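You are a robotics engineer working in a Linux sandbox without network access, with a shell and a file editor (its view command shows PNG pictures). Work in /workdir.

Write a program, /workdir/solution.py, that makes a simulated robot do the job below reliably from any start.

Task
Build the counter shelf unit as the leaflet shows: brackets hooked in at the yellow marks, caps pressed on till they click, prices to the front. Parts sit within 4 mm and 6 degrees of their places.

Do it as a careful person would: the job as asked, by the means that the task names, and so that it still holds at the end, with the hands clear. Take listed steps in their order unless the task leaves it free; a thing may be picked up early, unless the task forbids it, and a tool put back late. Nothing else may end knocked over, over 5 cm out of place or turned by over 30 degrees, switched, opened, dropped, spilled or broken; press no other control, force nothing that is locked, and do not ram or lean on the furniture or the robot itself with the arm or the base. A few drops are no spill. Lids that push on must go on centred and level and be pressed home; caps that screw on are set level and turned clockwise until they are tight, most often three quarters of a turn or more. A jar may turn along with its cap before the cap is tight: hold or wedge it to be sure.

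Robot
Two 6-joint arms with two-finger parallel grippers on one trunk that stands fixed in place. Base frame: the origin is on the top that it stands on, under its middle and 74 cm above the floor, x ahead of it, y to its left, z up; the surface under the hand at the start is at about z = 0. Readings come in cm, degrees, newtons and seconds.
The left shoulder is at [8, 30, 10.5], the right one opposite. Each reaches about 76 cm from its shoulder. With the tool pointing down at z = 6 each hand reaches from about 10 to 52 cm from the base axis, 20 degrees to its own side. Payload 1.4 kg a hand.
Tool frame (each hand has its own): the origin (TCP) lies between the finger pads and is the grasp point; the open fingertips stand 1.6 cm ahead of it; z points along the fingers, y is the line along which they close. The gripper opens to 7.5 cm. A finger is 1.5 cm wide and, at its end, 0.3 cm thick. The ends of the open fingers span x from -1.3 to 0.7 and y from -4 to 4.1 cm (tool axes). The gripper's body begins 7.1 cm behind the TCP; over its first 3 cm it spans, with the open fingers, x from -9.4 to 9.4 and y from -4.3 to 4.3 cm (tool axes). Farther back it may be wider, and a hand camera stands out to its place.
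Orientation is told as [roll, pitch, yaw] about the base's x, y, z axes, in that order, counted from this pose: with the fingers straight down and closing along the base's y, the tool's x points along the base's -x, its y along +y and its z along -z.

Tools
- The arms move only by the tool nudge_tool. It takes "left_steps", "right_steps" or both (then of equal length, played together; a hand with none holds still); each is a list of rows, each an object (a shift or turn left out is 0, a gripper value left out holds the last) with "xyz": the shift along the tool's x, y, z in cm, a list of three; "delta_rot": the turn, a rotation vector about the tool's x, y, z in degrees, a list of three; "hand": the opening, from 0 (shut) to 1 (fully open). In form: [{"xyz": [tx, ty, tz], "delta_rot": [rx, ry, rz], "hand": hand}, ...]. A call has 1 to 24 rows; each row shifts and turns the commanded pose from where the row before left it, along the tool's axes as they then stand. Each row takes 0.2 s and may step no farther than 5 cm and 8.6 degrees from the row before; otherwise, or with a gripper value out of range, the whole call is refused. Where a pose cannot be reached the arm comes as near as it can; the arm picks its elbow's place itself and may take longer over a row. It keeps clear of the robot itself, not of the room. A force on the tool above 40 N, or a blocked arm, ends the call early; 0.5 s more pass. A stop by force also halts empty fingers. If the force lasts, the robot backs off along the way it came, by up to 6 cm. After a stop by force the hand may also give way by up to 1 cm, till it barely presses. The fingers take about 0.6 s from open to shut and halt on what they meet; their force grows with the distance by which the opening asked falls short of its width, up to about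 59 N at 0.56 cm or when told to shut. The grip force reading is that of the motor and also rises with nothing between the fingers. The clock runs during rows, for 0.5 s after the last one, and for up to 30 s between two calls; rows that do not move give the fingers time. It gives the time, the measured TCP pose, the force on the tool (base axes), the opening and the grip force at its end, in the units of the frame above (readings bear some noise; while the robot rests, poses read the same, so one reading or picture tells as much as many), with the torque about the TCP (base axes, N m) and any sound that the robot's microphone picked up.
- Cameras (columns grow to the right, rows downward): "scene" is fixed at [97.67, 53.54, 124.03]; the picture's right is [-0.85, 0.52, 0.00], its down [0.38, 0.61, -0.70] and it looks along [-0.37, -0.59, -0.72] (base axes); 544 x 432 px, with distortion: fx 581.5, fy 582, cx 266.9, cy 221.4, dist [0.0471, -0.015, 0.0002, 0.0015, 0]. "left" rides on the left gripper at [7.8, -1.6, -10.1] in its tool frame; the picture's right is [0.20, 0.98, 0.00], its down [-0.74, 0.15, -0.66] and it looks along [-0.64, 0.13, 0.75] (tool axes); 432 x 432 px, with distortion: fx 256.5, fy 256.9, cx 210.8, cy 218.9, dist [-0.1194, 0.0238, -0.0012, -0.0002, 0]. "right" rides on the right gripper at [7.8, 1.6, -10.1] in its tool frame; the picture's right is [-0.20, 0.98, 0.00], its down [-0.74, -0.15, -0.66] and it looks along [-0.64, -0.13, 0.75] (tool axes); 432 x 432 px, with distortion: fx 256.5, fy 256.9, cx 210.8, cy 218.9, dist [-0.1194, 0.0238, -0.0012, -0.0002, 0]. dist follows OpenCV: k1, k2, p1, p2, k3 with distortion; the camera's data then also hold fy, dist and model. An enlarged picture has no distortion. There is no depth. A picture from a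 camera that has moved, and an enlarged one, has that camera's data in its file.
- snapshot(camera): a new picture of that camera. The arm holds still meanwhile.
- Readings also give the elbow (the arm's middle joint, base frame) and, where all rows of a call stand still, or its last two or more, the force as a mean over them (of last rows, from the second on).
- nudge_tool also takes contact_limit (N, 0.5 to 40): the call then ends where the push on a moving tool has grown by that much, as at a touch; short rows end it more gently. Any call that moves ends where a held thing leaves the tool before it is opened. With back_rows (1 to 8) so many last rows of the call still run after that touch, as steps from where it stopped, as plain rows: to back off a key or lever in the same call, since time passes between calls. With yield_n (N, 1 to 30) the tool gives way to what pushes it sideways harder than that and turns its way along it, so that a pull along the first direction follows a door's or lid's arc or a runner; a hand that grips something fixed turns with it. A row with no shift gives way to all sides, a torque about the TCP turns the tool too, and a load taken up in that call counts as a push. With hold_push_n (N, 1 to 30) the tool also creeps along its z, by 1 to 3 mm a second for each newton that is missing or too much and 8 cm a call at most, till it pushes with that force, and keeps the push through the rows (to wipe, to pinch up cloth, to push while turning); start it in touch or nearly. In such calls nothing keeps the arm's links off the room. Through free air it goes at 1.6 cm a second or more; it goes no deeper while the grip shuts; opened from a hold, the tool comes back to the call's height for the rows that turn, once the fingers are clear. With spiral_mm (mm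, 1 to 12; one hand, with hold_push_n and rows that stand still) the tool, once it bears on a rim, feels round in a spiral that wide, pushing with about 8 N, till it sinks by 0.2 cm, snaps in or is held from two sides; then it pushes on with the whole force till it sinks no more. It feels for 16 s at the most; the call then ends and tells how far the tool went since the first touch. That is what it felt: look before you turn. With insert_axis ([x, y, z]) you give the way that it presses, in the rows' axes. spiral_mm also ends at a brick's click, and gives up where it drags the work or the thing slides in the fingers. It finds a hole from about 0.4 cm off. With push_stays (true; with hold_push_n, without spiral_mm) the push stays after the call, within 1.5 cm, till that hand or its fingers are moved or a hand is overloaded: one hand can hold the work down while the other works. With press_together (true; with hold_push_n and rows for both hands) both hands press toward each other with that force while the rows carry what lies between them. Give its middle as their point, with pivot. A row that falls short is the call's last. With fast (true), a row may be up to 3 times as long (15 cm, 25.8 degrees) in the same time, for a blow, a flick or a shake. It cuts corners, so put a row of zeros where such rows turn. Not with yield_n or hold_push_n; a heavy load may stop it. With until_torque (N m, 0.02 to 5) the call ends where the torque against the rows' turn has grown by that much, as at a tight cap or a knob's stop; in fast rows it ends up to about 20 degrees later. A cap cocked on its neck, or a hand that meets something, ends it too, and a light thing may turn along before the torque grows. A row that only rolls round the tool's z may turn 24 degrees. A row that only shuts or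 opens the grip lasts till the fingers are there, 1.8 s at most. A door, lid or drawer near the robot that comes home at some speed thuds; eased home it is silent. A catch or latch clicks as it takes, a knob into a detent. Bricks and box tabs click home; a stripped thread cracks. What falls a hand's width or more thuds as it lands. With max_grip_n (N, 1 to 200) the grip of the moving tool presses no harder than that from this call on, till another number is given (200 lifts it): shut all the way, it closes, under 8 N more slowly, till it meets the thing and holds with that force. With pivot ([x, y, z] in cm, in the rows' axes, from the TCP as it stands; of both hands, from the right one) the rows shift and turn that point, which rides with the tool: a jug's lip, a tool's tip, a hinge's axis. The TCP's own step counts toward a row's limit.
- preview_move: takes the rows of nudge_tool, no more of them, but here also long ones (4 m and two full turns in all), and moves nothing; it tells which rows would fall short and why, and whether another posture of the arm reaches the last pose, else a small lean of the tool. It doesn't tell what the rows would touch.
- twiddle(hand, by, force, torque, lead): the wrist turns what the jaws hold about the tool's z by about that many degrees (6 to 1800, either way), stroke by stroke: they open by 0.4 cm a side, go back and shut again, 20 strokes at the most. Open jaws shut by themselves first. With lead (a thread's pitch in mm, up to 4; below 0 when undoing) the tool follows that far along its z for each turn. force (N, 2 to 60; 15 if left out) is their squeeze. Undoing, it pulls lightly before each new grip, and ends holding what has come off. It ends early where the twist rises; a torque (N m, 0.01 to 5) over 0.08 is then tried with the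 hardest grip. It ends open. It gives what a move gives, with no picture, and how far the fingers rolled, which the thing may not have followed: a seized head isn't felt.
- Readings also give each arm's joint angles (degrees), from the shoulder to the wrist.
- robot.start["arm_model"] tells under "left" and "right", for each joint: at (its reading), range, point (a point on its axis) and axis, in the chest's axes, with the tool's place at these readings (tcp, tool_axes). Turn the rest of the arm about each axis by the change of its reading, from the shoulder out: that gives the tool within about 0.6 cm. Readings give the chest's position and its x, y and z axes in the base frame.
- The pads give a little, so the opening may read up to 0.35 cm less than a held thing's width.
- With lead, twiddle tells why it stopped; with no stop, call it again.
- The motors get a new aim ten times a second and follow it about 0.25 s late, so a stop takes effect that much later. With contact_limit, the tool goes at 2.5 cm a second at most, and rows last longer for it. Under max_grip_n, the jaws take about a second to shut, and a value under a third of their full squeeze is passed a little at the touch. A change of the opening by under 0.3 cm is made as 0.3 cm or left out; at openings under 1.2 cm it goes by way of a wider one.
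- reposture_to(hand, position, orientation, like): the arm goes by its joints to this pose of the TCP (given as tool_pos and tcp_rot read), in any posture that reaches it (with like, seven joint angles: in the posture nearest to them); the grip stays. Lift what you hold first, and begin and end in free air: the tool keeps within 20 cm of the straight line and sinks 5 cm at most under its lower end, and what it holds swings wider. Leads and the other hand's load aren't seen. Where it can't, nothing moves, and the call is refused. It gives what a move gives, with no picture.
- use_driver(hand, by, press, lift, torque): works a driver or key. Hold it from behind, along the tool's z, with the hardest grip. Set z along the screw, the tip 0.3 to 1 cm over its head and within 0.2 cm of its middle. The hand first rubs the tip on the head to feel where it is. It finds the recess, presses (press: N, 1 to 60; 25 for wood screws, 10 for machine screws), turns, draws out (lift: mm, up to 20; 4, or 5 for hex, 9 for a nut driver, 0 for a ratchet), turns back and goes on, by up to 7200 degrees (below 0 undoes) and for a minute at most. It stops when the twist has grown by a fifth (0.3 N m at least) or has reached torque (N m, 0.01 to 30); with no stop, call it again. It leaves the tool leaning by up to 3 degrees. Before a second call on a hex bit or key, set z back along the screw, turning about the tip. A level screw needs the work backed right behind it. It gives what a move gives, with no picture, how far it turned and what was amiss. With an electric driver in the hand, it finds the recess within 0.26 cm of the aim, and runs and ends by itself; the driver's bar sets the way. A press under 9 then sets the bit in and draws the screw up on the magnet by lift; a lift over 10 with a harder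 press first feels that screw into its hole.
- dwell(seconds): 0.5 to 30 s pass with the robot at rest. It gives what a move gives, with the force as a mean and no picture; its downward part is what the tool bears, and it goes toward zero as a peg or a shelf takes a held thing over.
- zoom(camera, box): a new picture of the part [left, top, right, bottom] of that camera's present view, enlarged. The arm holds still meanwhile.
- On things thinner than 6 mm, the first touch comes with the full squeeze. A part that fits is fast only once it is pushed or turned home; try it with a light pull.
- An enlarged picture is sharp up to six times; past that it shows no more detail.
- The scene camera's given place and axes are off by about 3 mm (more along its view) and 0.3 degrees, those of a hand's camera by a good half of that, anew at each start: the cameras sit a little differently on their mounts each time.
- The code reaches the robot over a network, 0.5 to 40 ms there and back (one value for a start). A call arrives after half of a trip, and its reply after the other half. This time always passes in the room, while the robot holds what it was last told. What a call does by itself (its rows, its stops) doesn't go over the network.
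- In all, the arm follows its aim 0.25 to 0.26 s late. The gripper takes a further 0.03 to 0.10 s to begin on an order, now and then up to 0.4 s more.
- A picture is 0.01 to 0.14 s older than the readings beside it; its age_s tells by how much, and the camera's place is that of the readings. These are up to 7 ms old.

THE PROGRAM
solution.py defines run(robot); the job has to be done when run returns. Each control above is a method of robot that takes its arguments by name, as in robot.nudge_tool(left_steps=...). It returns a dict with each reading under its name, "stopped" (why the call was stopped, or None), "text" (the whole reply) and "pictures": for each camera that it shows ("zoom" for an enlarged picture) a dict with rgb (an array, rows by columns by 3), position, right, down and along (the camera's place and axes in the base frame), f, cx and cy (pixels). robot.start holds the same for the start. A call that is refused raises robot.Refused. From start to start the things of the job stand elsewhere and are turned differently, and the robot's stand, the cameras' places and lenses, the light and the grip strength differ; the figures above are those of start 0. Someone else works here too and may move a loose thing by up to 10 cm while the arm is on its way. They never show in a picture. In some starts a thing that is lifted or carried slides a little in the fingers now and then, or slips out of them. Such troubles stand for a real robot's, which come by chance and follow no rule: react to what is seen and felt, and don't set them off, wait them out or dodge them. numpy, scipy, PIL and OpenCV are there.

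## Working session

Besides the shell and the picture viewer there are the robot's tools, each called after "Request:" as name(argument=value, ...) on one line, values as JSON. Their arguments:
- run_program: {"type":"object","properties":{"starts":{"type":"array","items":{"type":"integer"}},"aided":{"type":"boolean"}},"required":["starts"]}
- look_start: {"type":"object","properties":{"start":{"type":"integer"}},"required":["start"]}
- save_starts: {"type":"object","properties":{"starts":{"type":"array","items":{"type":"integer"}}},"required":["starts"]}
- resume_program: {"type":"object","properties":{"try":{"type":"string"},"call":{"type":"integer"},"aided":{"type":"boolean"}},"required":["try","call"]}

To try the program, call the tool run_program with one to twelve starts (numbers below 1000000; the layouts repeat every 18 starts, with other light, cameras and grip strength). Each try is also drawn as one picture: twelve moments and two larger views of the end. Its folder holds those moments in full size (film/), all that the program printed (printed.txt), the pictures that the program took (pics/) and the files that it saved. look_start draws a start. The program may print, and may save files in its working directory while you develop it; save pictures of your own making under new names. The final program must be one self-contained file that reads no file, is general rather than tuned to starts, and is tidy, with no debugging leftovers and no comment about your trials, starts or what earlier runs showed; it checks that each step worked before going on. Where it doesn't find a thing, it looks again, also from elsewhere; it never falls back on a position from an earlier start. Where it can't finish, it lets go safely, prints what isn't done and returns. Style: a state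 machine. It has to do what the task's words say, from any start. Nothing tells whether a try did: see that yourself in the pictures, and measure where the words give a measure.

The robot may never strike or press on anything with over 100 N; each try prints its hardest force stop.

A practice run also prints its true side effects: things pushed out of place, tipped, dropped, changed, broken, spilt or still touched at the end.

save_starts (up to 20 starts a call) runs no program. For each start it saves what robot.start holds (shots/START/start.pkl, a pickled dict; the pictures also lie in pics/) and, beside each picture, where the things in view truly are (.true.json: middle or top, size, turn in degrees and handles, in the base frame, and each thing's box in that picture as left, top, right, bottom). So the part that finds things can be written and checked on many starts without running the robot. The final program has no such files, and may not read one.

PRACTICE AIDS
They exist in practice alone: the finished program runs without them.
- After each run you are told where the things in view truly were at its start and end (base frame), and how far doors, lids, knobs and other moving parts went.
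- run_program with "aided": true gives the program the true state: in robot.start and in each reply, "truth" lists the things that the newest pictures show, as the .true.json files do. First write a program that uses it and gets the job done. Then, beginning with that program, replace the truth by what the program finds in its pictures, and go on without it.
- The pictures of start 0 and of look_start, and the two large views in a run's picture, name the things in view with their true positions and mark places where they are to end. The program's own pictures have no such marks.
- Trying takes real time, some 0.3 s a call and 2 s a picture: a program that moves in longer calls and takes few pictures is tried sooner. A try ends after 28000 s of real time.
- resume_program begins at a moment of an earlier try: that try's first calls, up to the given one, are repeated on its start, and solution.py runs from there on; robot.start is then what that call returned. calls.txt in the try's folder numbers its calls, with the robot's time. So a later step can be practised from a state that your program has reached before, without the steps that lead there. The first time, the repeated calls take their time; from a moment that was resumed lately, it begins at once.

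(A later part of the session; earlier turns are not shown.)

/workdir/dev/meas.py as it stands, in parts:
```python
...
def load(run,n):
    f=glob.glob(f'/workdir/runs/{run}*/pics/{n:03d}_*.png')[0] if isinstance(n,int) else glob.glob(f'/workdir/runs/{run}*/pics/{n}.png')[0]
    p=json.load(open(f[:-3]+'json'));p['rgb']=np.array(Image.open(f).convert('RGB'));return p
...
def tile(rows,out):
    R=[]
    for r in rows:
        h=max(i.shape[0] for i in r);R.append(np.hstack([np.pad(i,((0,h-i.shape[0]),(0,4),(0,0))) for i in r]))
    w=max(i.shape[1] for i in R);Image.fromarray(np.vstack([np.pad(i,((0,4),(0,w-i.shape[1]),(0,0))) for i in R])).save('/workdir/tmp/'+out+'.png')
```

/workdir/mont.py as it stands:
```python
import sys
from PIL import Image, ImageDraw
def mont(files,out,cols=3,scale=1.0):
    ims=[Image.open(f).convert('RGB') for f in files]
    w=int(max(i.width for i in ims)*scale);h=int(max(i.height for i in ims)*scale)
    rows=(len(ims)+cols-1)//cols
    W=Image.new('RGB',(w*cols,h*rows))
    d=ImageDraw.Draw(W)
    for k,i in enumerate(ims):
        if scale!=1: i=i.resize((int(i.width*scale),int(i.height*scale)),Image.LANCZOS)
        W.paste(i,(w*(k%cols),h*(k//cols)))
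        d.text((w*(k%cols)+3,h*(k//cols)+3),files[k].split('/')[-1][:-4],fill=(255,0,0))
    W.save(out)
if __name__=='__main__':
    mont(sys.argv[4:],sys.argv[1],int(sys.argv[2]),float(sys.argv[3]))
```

```bash
cd /workdir && P=runs/005_start2/pics; python mont.py tmp/a.png 4 0.85 $P/001_zoom.png $P/004_zoom.png $P/005_zoom.png $P/006_zoom.png $P/007_zoom.png $P/008_zoom.png $P/009_zoom.png $P/010_zoom.png $P/011_zoom.png $P/012_zoom.png $P/013_zoom.png $P/014_zoom.png;  python mont.py tmp/b.png 4 1 $P/021_left.png $P/025_left.png $P/030_left.png $P/033_right.png $P/038_right.png $P/042_right.png runs/007_start12/pics/005_left.png runs/007_start12/pics/012_right.png
```

```text
(no output)
```

View /workdir/tmp/a.png

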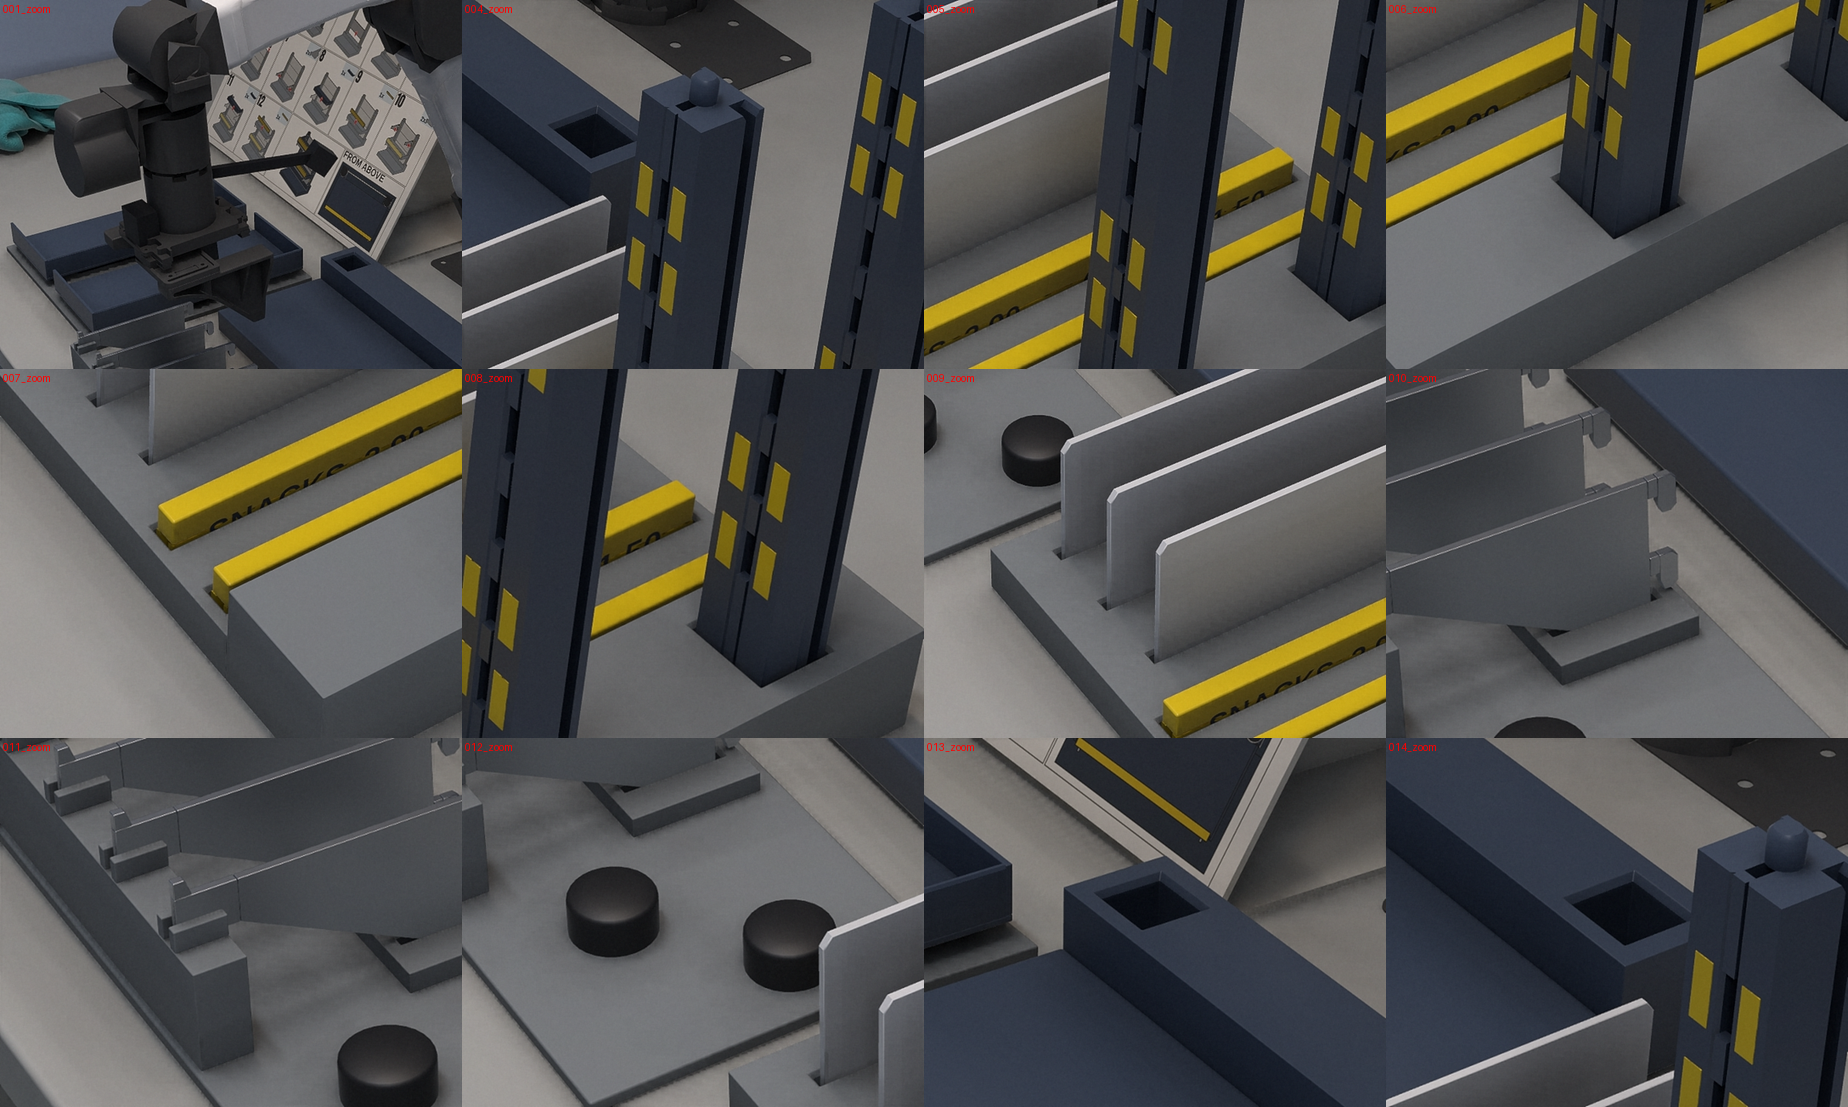

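View /workdir/tmp/b.png

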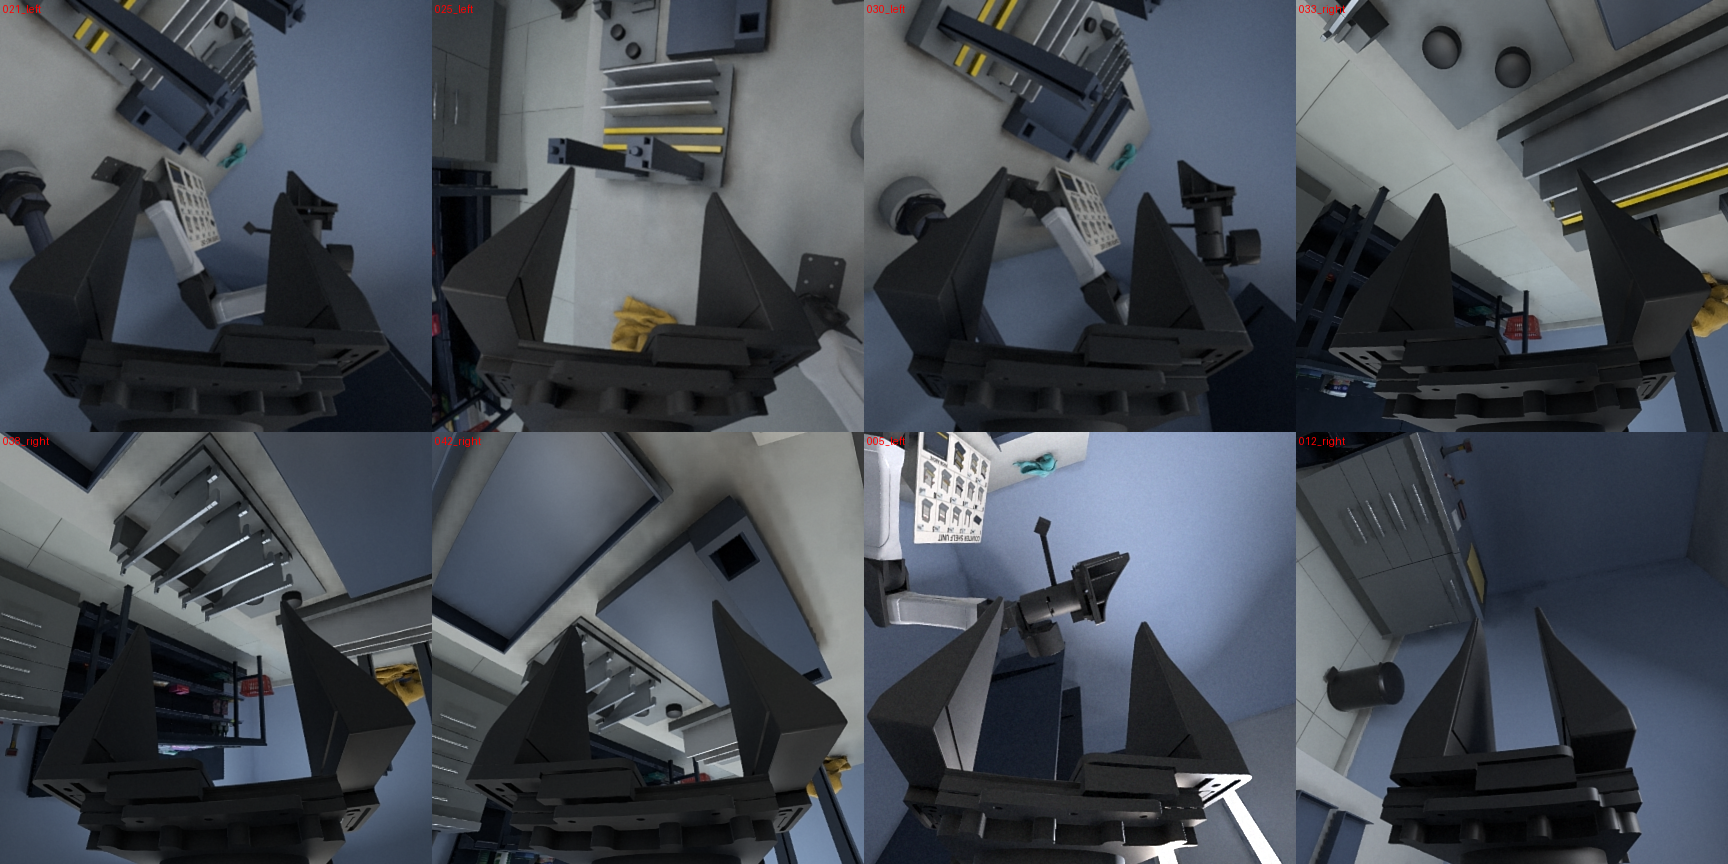

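```bash
cd /workdir && P=runs/005_start2/pics; for n in 000_scene 004_zoom 038_right 039_zoom 040_zoom; do cat $P/$n.json | tr -d ' \n'; echo; done; sed -n '1,6p;36,42p' runs/005_start2/calls.txt | cut -c1-200; python - <<'E'
import pickle
s=pickle.load(open('/workdir/shots/0/start.pkl','rb'))
print(s.keys());print({k:v for k,v in s['pictures']['right'].items() if k!='rgb'});print(s['text'][:1500])
E
```

```text
{"position":[85.5,55.15,69.91],"right":[-0.8486,0.529,0.0],"down":[0.2863,0.4593,-0.8409],"along":[-0.4448,-0.7136,-0.5412],"f":581.5,"cx":266.9,"cy":221.4,"fy":582.0,"dist":[0.0471,-0.015,0.0002,0.0015,0],"model":"radial","age_s":0.056}
{"position":[85.5,55.15,69.91],"right":[-0.8486,0.529,0.0],"down":[0.2863,0.4593,-0.8409],"along":[-0.4448,-0.7136,-0.5412],"f":2914.5,"cx":-275.5,"cy":57.1,"age_s":0.075}
{"position":[31.96,-48.02,22.07],"right":[-0.7562,0.654,-0.0193],"down":[0.2174,0.2789,0.9354],"along":[0.6171,0.7032,-0.3531],"f":256.5,"cx":210.8,"cy":218.9,"fy":256.9,"dist":[-0.1194,0.0238,-0.0012,-0.0002,0],"model":"radial","age_s":0.026}
{"position":[31.94,-48.04,22.07],"right":[-0.7558,0.6546,-0.0192],"down":[0.2178,0.2788,0.9353],"along":[0.6176,0.7027,-0.3532],"f":789.4,"cx":220.2,"cy":737.6,"age_s":0.043}
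{"position":[31.94,-48.04,22.07],"right":[-0.7556,0.6548,-0.0191],"down":[0.2179,0.2787,0.9353],"along":[0.6177,0.7026,-0.3533],"f":1055.2,"cx":527.7,"cy":633.8,"age_s":0.049}
1 0.1 s zoom
2 1.4 s reposture_to
3 2.7 s reposture_to
4 2.8 s zoom
5 2.8 s zoom
6 2.8 s zoom
36 13.4 s snapshot
37 13.5 s zoom
38 13.5 s zoom
39 14.5 s reposture_to
40 14.5 s snapshot
41 14.6 s zoom
42 14.6 s zoom
dict_keys(['stopped', 'text', 'time_s', 'left_tool_pos', 'left_tcp_rot', 'left_contact_force', 'left_ft_torque', 'left_opening', 'left_grasp_force', 'left_joint angles', 'left_elbow', 'right_tool_pos', 'right_tcp_rot', 'right_contact_force', 'right_ft_torque', 'right_opening', 'right_grasp_force', 'right_joint angles', 'right_elbow', 'chest position', 'chest axes', 'pictures', 'arm_model'])
{'position': array([ 32.21, -27.87,  22.43]), 'right': array([0.2049, 0.9788, 0.0012]), 'down': array([ 0.7608, -0.16  ,  0.6289]), 'along': array([ 0.6158, -0.128 , -0.7775]), 'f': 256.5, 'cx': 210.8, 'cy': 218.9, 'fy': 256.9, 'dist': array([-0.1194,  0.0238, -0.0012, -0.0002,  0.    ]), 'model': 'radial', 'age_s': 0.043}
time_s: 0.0
left_tool_pos: [39.76, 29.46, 11.36]
left_tcp_rot: [-0.5, 0.7, 0.1]
left_contact_force: [-0.1, 0.7, -0.5]
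left_ft_torque: [-0.02, 0.01, 0.01]
left_opening: 7.49
left_grasp_force: 0.1
left_joint angles: [0.6, 25.2, 0.0, 76.4, 79.1, 89.5, 0.7]
left_elbow: [19.28, 29.9, 34.39]
right_tool_pos: [39.6, -29.55, 12.01]
right_tcp_rot: [0.4, 2.0, -0.1]
right_contact_force: [-0.7, 0.7, -0.3]
right_ft_torque: [-0.01, 0.02, 0.0]
right_opening: 7.49
right_grasp_force: 0.0
right_joint angles: [0.5, 26.2, 0.0, 73.6, 82.1, 89.6, 0.6]
right_elbow: [19.7, -29.91, 34.17]
chest position: [0.02, -0.01, 10.5]
chest axes: [[1.0, 0.0, 0.0], [0.0, 1.0, 0.0], [0.0, 0.0, 1.0]]
```

```bash
cd /workdir && python mont.py tmp/a.png 4 0.9 $(for i in 1 2 3 4 5 6 7 8 9 10 11 12; do echo shots/$i/pics/000_scene.png; done)
```

```text
(no output)
```

View /workdir/tmp/a.png

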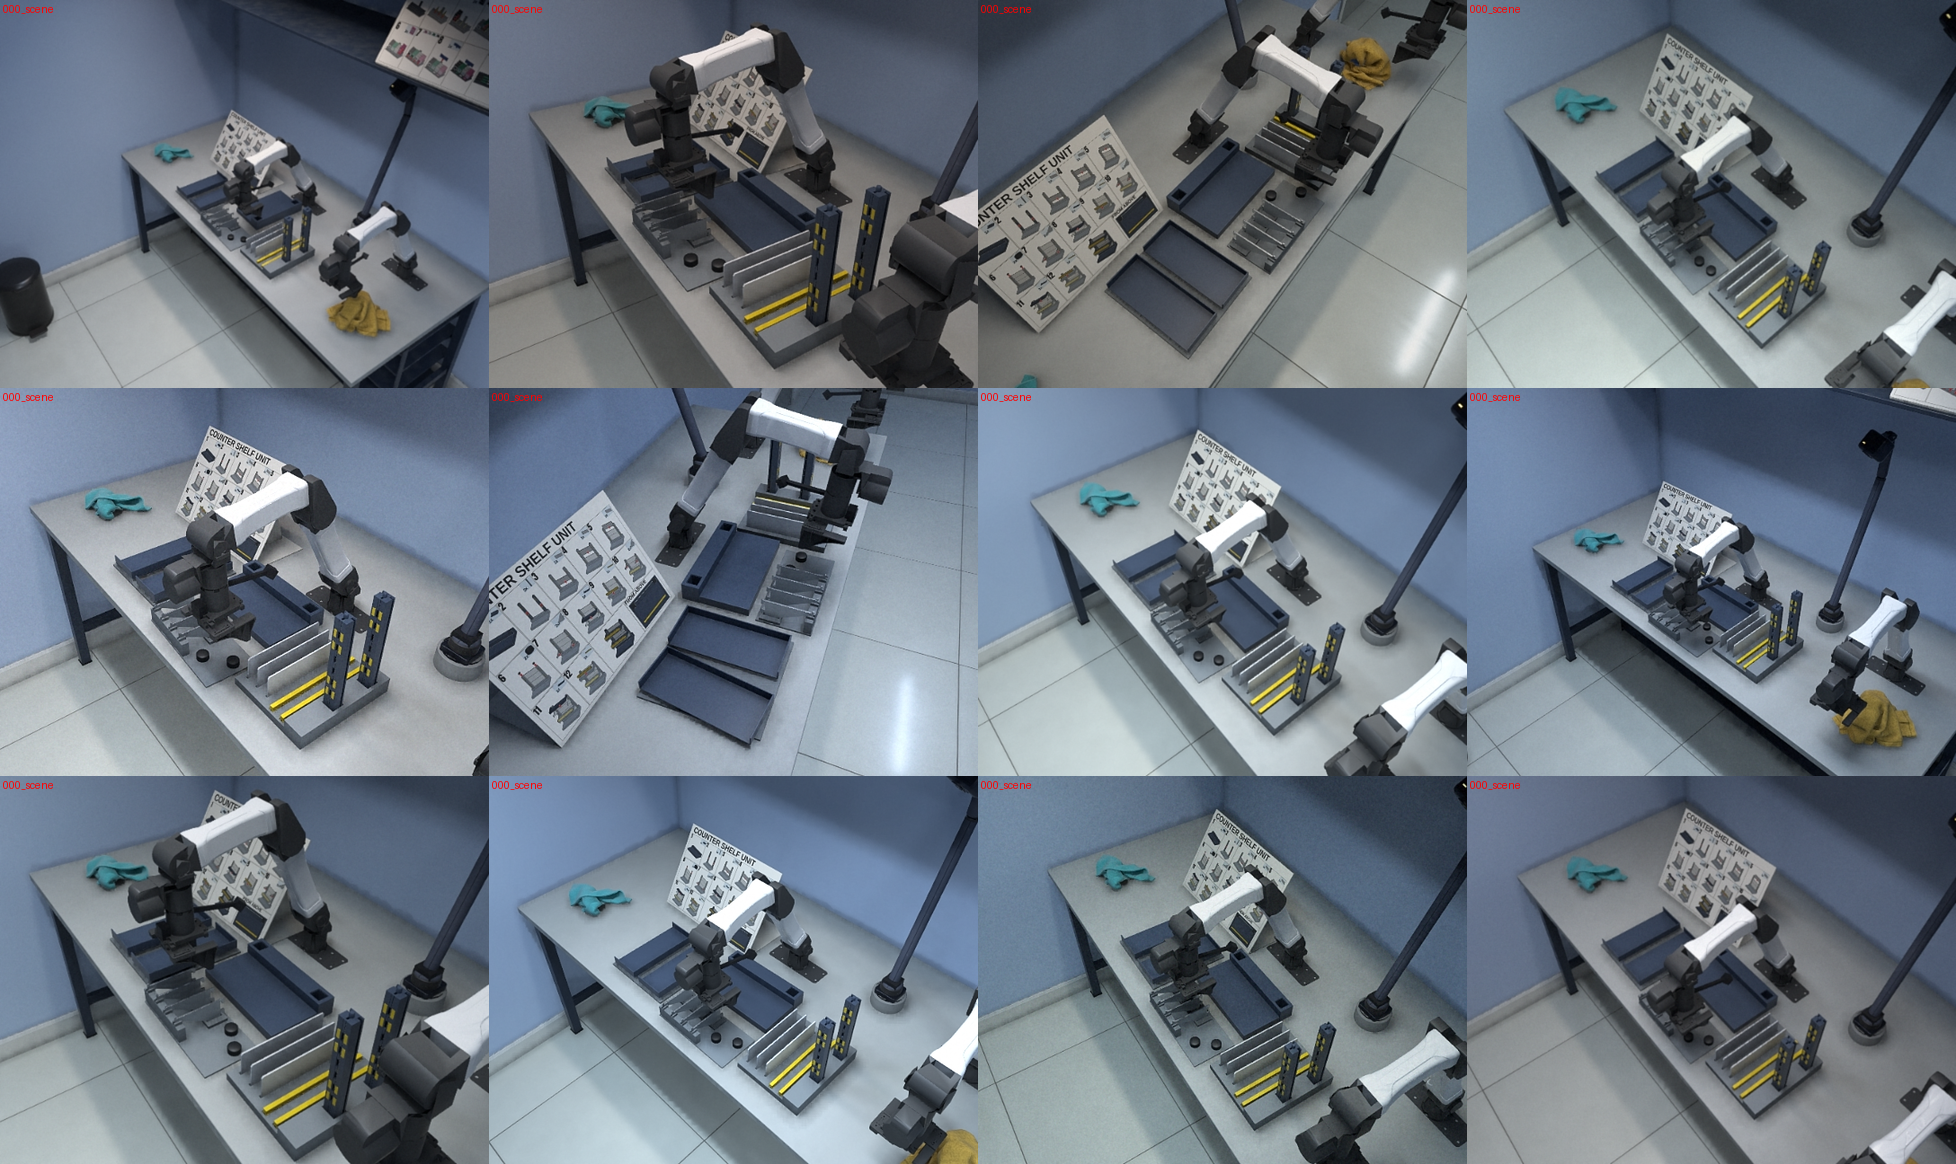

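```bash
mkdir -p /workdir/src && cd /workdir && cat > src/00_head.py <<'E'
"""Builds the counter shelf unit: uprights, back panels, caps, then brackets, shelf and price rail twice."""
import copy
import itertools

import cv2
import numpy as np
from scipy.spatial import ConvexHull
from scipy.spatial.transform import Rotation

RNG = np.random.default_rng(1)


# ---------------------------------------------------------------- geometry (cm, degrees, 4 x 4 poses)

def at(x=0.0, y=0.0, z=0.0):
    T = np.eye(4)
    T[:3, 3] = x, y, z
    return T


def turn(axis, degrees):
    """Turn about axis 0, 1 or 2; an array of angles gives an array of poses."""
    a = np.radians(degrees)
    i, j = (axis + 1) % 3, (axis + 2) % 3
    T = np.zeros(np.shape(a) + (4, 4))
    T[..., 3, 3] = T[..., axis, axis] = 1
    T[..., i, i] = T[..., j, j] = np.cos(a)
    T[..., j, i], T[..., i, j] = np.sin(a), -np.sin(a)
    return T


def screw(step):
    """The pose of a six-vector: rotation vector, then shift."""
    T = at(*step[3:])
    T[:3, :3] = cv2.Rodrigues(np.radians(np.array(step[:3], float)))[0]
    return T


def unscrew(T):
    return np.r_[Rotation.from_matrix(T[:3, :3]).as_rotvec(degrees=True), T[:3, 3]]


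def inv(T):
    return np.linalg.inv(T)


def carry(T, points):
    """Points given in the pose T, seen from outside."""
    return np.asarray(points, float) @ T[:3, :3].T + T[:3, 3]


def norm(v):
    return np.sqrt(np.sum(np.square(v), axis=-1))


def unit(v):
    return v / np.maximum(norm(v), 1e-9)[..., None]


def yaw_of(T):
    return np.degrees(np.arctan2(T[1, 0], T[0, 0]))


def between(A, B, share):
    return A @ screw(share * unscrew(inv(A) @ B))


def axes_pose(position, x, y, z):
    u, _, v = np.linalg.svd(np.array([x, y, z], float).T)
    T = at(*position)
    T[:3, :3] = u @ v
    return T


DOWN = turn(1, 180)
E
cat > src/10_arm.py <<'E'


# ---------------------------------------------------------------- the arms

SIDE = {'right': -1, 'left': 1}
AXES = (2, 1, 1, 1, 0, 2)
LINKS = (at(), at(2), at(z=26.4), at(-6, 0, 24.5), at(z=7.4), at())
TCP = at(4.4, 0, 16.63)
LOW = np.array([-148, -88, 22, -88, -88, -118.0])
HIGH = np.array([148, 118, 175, 88, 88, 118.0])
MASSES = ((1, 1.3, (0, 0, 13)), (2, 0.95, (-5, 0, 12)), (3, 0.46, (-5, 0, 6)), (4, 0.37, (0, 0, 0)), (5, 0.7, (0, 0, 7)))
HAND_CAMERA = {hand: axes_pose((7.77, -1.61 * s, -10.1), (0.2029 * s, 0.9792, 0), (-0.7385, 0.153 * s, -0.6567),
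                               (-0.643, 0.1332 * s, 0.7542)) for hand, s in SIDE.items()}


def mount(hand):
    return at(6, 30 * SIDE[hand], 10.5)


def link_poses(q, hand):
    """Poses of the six links and of the tool, for one posture or an array of them."""
    poses, T = [], mount(hand)
    for i in range(6):
        T = T @ LINKS[i] @ turn(AXES[i], q[..., i])
        poses.append(T)
    return poses + [T @ TCP]


def tool_pose(q, hand):
    return link_poses(q, hand)[6]


def posture(T, hand):
    """Joint angles for tool poses. What is too far away gets an elbow angle beyond its limit."""
    wrist = (T @ inv(TCP))[..., :3, 3] - mount(hand)[:3, 3]
    swing = np.degrees(np.arctan2(wrist[..., 1], wrist[..., 0]))
    R = turn(2, -swing) @ T
    pitch = (np.arctan2(R[..., 0, 2], R[..., 2, 2]) + np.pi / 4) % (2 * np.pi) - np.pi / 4
    out = norm(wrist[..., :2]) - 2 - 7.4 * np.sin(pitch)
    up = wrist[..., 2] - 7.4 * np.cos(pitch)
    upper, fore = 26.4, np.hypot(6, 24.5)
    bend = np.arccos(np.clip((out ** 2 + up ** 2 - upper ** 2 - fore ** 2) / (2 * upper * fore), -1, 1))
    shoulder = np.arctan2(out, up) - np.arctan2(fore * np.sin(bend), upper + fore * np.cos(bend))
    elbow = bend + np.arctan2(6, 24.5)
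    return np.degrees(np.stack([np.radians(swing), shoulder, elbow, pitch - shoulder - elbow,
                                np.arcsin(np.clip(-R[..., 1, 2], -1, 1)), np.arctan2(R[..., 1, 0], R[..., 1, 1])], -1))


def joint_margin(q):
    return np.minimum(q - LOW, HIGH - q).min(-1)


def joint_twists(poses):
    """How the tool moves for a degree of each joint: turn (radians) and shift about the origin, 6 x 6."""
    axes = np.array([poses[i][:3, AXES[i]] for i in range(6)])
    points = np.array([poses[i][:3, 3] for i in range(6)])
    return np.radians(np.c_[axes, np.cross(points, axes)].T)


def weight_torques(poses):
    """Torque of the arm's own weight about each joint, N m."""
    torques = np.zeros(6)
    for link, mass, centre in MASSES:
        x = carry(poses[link], centre)
        for i in range(link + 1):
            lever, axis = x - poses[i][:3, 3], poses[i][:3, AXES[i]]
            torques[i] += 0.0981 * mass * (lever[0] * axis[1] - lever[1] * axis[0])
    return torques


def beads(a, b, radius, count):
    return np.c_[np.linspace(a, b, count), np.full(count, radius)]


def arm_balls(hand, opening):
    """Balls (centre, radius) that fill each link, and the gripper at this opening."""
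    side = -SIDE[hand]
    gripper = [beads((-1, 0.5 * side, -11.5), (6.5, 1.5 * side, -11), 0.7, 7),
               beads((8.4, 1.7 * side, -10.9), (8.4, 1.7 * side, -10.9), 1.6, 1)]
    gripper += [beads((x, -3.4, -7.6), (x, 3.4, -7.6), 1.3, 4) for x in (-8.4, -5.7, -3, -0.4)]
    for s in (-1, 1):
        y = opening / 2
        gripper += [beads((-8.4, s * (y + 1.3), -5.9), (-0.6, s * (y + 1.4), -5.9), 1.3, 5),
                    beads((-3.6, s * (y + 1), -3.8), (-0.4, s * (y + 1), -3.8), 1.05, 3),
                    beads((-1.9, s * (y + 0.6), -2), (-0.1, s * (y + 0.6), -2), 0.7, 2)]
    return {1: np.r_[beads((0, 0, 0), (0, 0, 0), 4.6, 1), beads((0, 0, 5), (0, 0, 21), 3.1, 7),
                     beads((0, -1.5, 26.4), (0, 1.5, 26.4), 3.8, 2)],
            2: np.r_[beads((-3, 0, 1), (-6, 0, 4), 3.5, 2), beads((-6, 0, 7), (-6, 0, 20), 2.9, 6),
                     beads((-6, -1.5, 24.5), (-6, 1.5, 24.5), 3.3, 2)],
            3: np.r_[beads((0, 0, 3), (0, 0, 3), 3.3, 1), beads((-4.5, 0, 7.4), (-6.5, 0, 7.4), 3.2, 2)],
            4: beads((0, 0, -0.5), (0, 0, 6), 3.1, 4),
            6: np.concatenate(gripper)}


def place_balls(balls, poses):
    """Centres and radii of the balls of all links, for one posture or an array of them."""
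    centres = [b[:, :3] @ np.swapaxes(poses[k][..., :3, :3], -1, -2) + poses[k][..., None, :3, 3] for k, b in balls.items()]
    return np.concatenate(centres, -2), np.concatenate([b[:, 3] for b in balls.values()])
E
cat > src/20_shape.py <<'E'


# ---------------------------------------------------------------- shapes of things

def box(x, y, z):
    return np.array(list(itertools.product(x, y, z)), float)


def prism(outline, axis, span):
    """A convex outline drawn out along an axis."""
    return np.concatenate([np.insert(np.array(outline, float), axis, v, axis=1) for v in span])


def ring(radius, z, count=24):
    a = np.arange(count) * 2 * np.pi / count
    return np.c_[radius * np.cos(a), radius * np.sin(a), np.full(count, z)]


class Shape:
    """A union of convex solids, with points along its outer edges and round its painted marks."""
    STEP = 0.1

    def __init__(self, solids, marks=(), blocks=None):
        self.corners = np.concatenate(solids)
        self.low, self.high = self.corners.min(0), self.corners.max(0)
        self.middle = (self.low + self.high) / 2
        self.bounds = box(*zip(self.low, self.high))
        self.blocks = [(s.min(0), s.max(0)) for s in blocks or solids]
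        self.planes = [np.unique(ConvexHull(s).equations.round(5), axis=0) for s in solids]
        edges = [edge for s, planes in zip(solids, self.planes) for edge in self.edges_of(s, planes)]
        edges += [(a, b, face, face) for outline, face in marks for a, b in zip(outline, np.roll(outline, 1, 0))]
        rows = []
        for number, (a, b, first, second) in enumerate(edges):
            count = max(int(norm(b - a) / self.STEP), 1)
            k = np.arange(count)
            rows.append(np.c_[a + np.outer((k + 0.5) / count, b - a), np.tile(np.r_[unit(b - a), first, second, number], (count, 1)),
                              k - count // 2, (np.minimum(k, count - 1 - k) + 0.5) * norm(b - a) / count])
        rows = np.concatenate(rows)
        points, first, second = rows[:, :3], rows[:, 6:9], rows[:, 9:12]
        blunt = (first * second).sum(1)[:, None]
        buried = np.zeros(len(rows), bool)
        for face, other in ((first, second), (second, first)):
            buried |= self.contains(points + 0.03 * unit(other - blunt * face) - 0.002 * face)
        rows = rows[~buried | (blunt[:, 0] > 0.9999)]
        self.points, self.tangents, self.faces = rows[:, :3], rows[:, 3:6], rows[:, 6:12].reshape(-1, 2, 3)
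        self.edge, self.rank, self.inset = rows[:, 12].astype(int), rows[:, 13].astype(int), rows[:, 14]
        blunt = (self.faces[:, 0] * self.faces[:, 1]).sum(1)
        self.rounded = (blunt > 0.85) & (blunt < 0.9999)
        self.outward = unit(self.faces.sum(1))

    @staticmethod
    def edges_of(corners, planes):
        on = np.abs(corners @ planes[:, :3].T + planes[:, 3]) < 1e-3
        for i, j in zip(*np.nonzero(np.triu(on.astype(int) @ on.T, 1) == 2)):
            yield (corners[i], corners[j], *planes[on[i] & on[j], :3])

    def contains(self, points):
        return np.any([(points @ p[:, :3].T + p[:, 3]).max(1) < 1e-4 for p in self.planes], axis=0)

    def hides(self, eye, points):
        """Which of the points this shape hides from the eye (all in the shape's own axes)."""
        rays = points - eye + 1e-9
        a, b = (self.low - eye) / rays, (self.high - eye) / rays
        near = np.flatnonzero(np.minimum(a, b).max(1).clip(0) < np.maximum(a, b).min(1).clip(None, 1))
        hidden = np.zeros(len(points), bool)
        for planes in self.planes:
            if not len(near):
                break
            slope = rays[near] @ planes[:, :3].T + 1e-12
            t = -(planes[:, :3] @ eye + planes[:, 3]) / slope
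            hit = np.where(slope < 0, t, 0).max(1) < np.where(slope > 0, t, 1).min(1)
            hidden[near[hit]] = True
            near = near[~hit]
        return hidden

    def facing(self, eye):
        """Edge points on the eye's side; of rounded surfaces, only those on the outline."""
        front = np.einsum('nkc,nc->nk', self.faces, eye - self.points) > 0
        return np.where(self.rounded, front[:, 0] != front[:, 1], front.any(1))
E
P=runs/005_start2/pics; python mont.py tmp/a.png 4 0.9 $P/022_zoom.png $P/026_zoom.png $P/027_zoom.png $P/028_zoom.png $P/035_zoom.png $P/036_zoom.png $P/039_zoom.png $P/040_zoom.png $P/043_zoom.png $P/044_zoom.png $P/015_zoom.png $P/016_zoom.png $P/017_zoom.png $P/018_zoom.png $P/047_zoom.png $P/050_zoom.png
```

```text
(no output)
```

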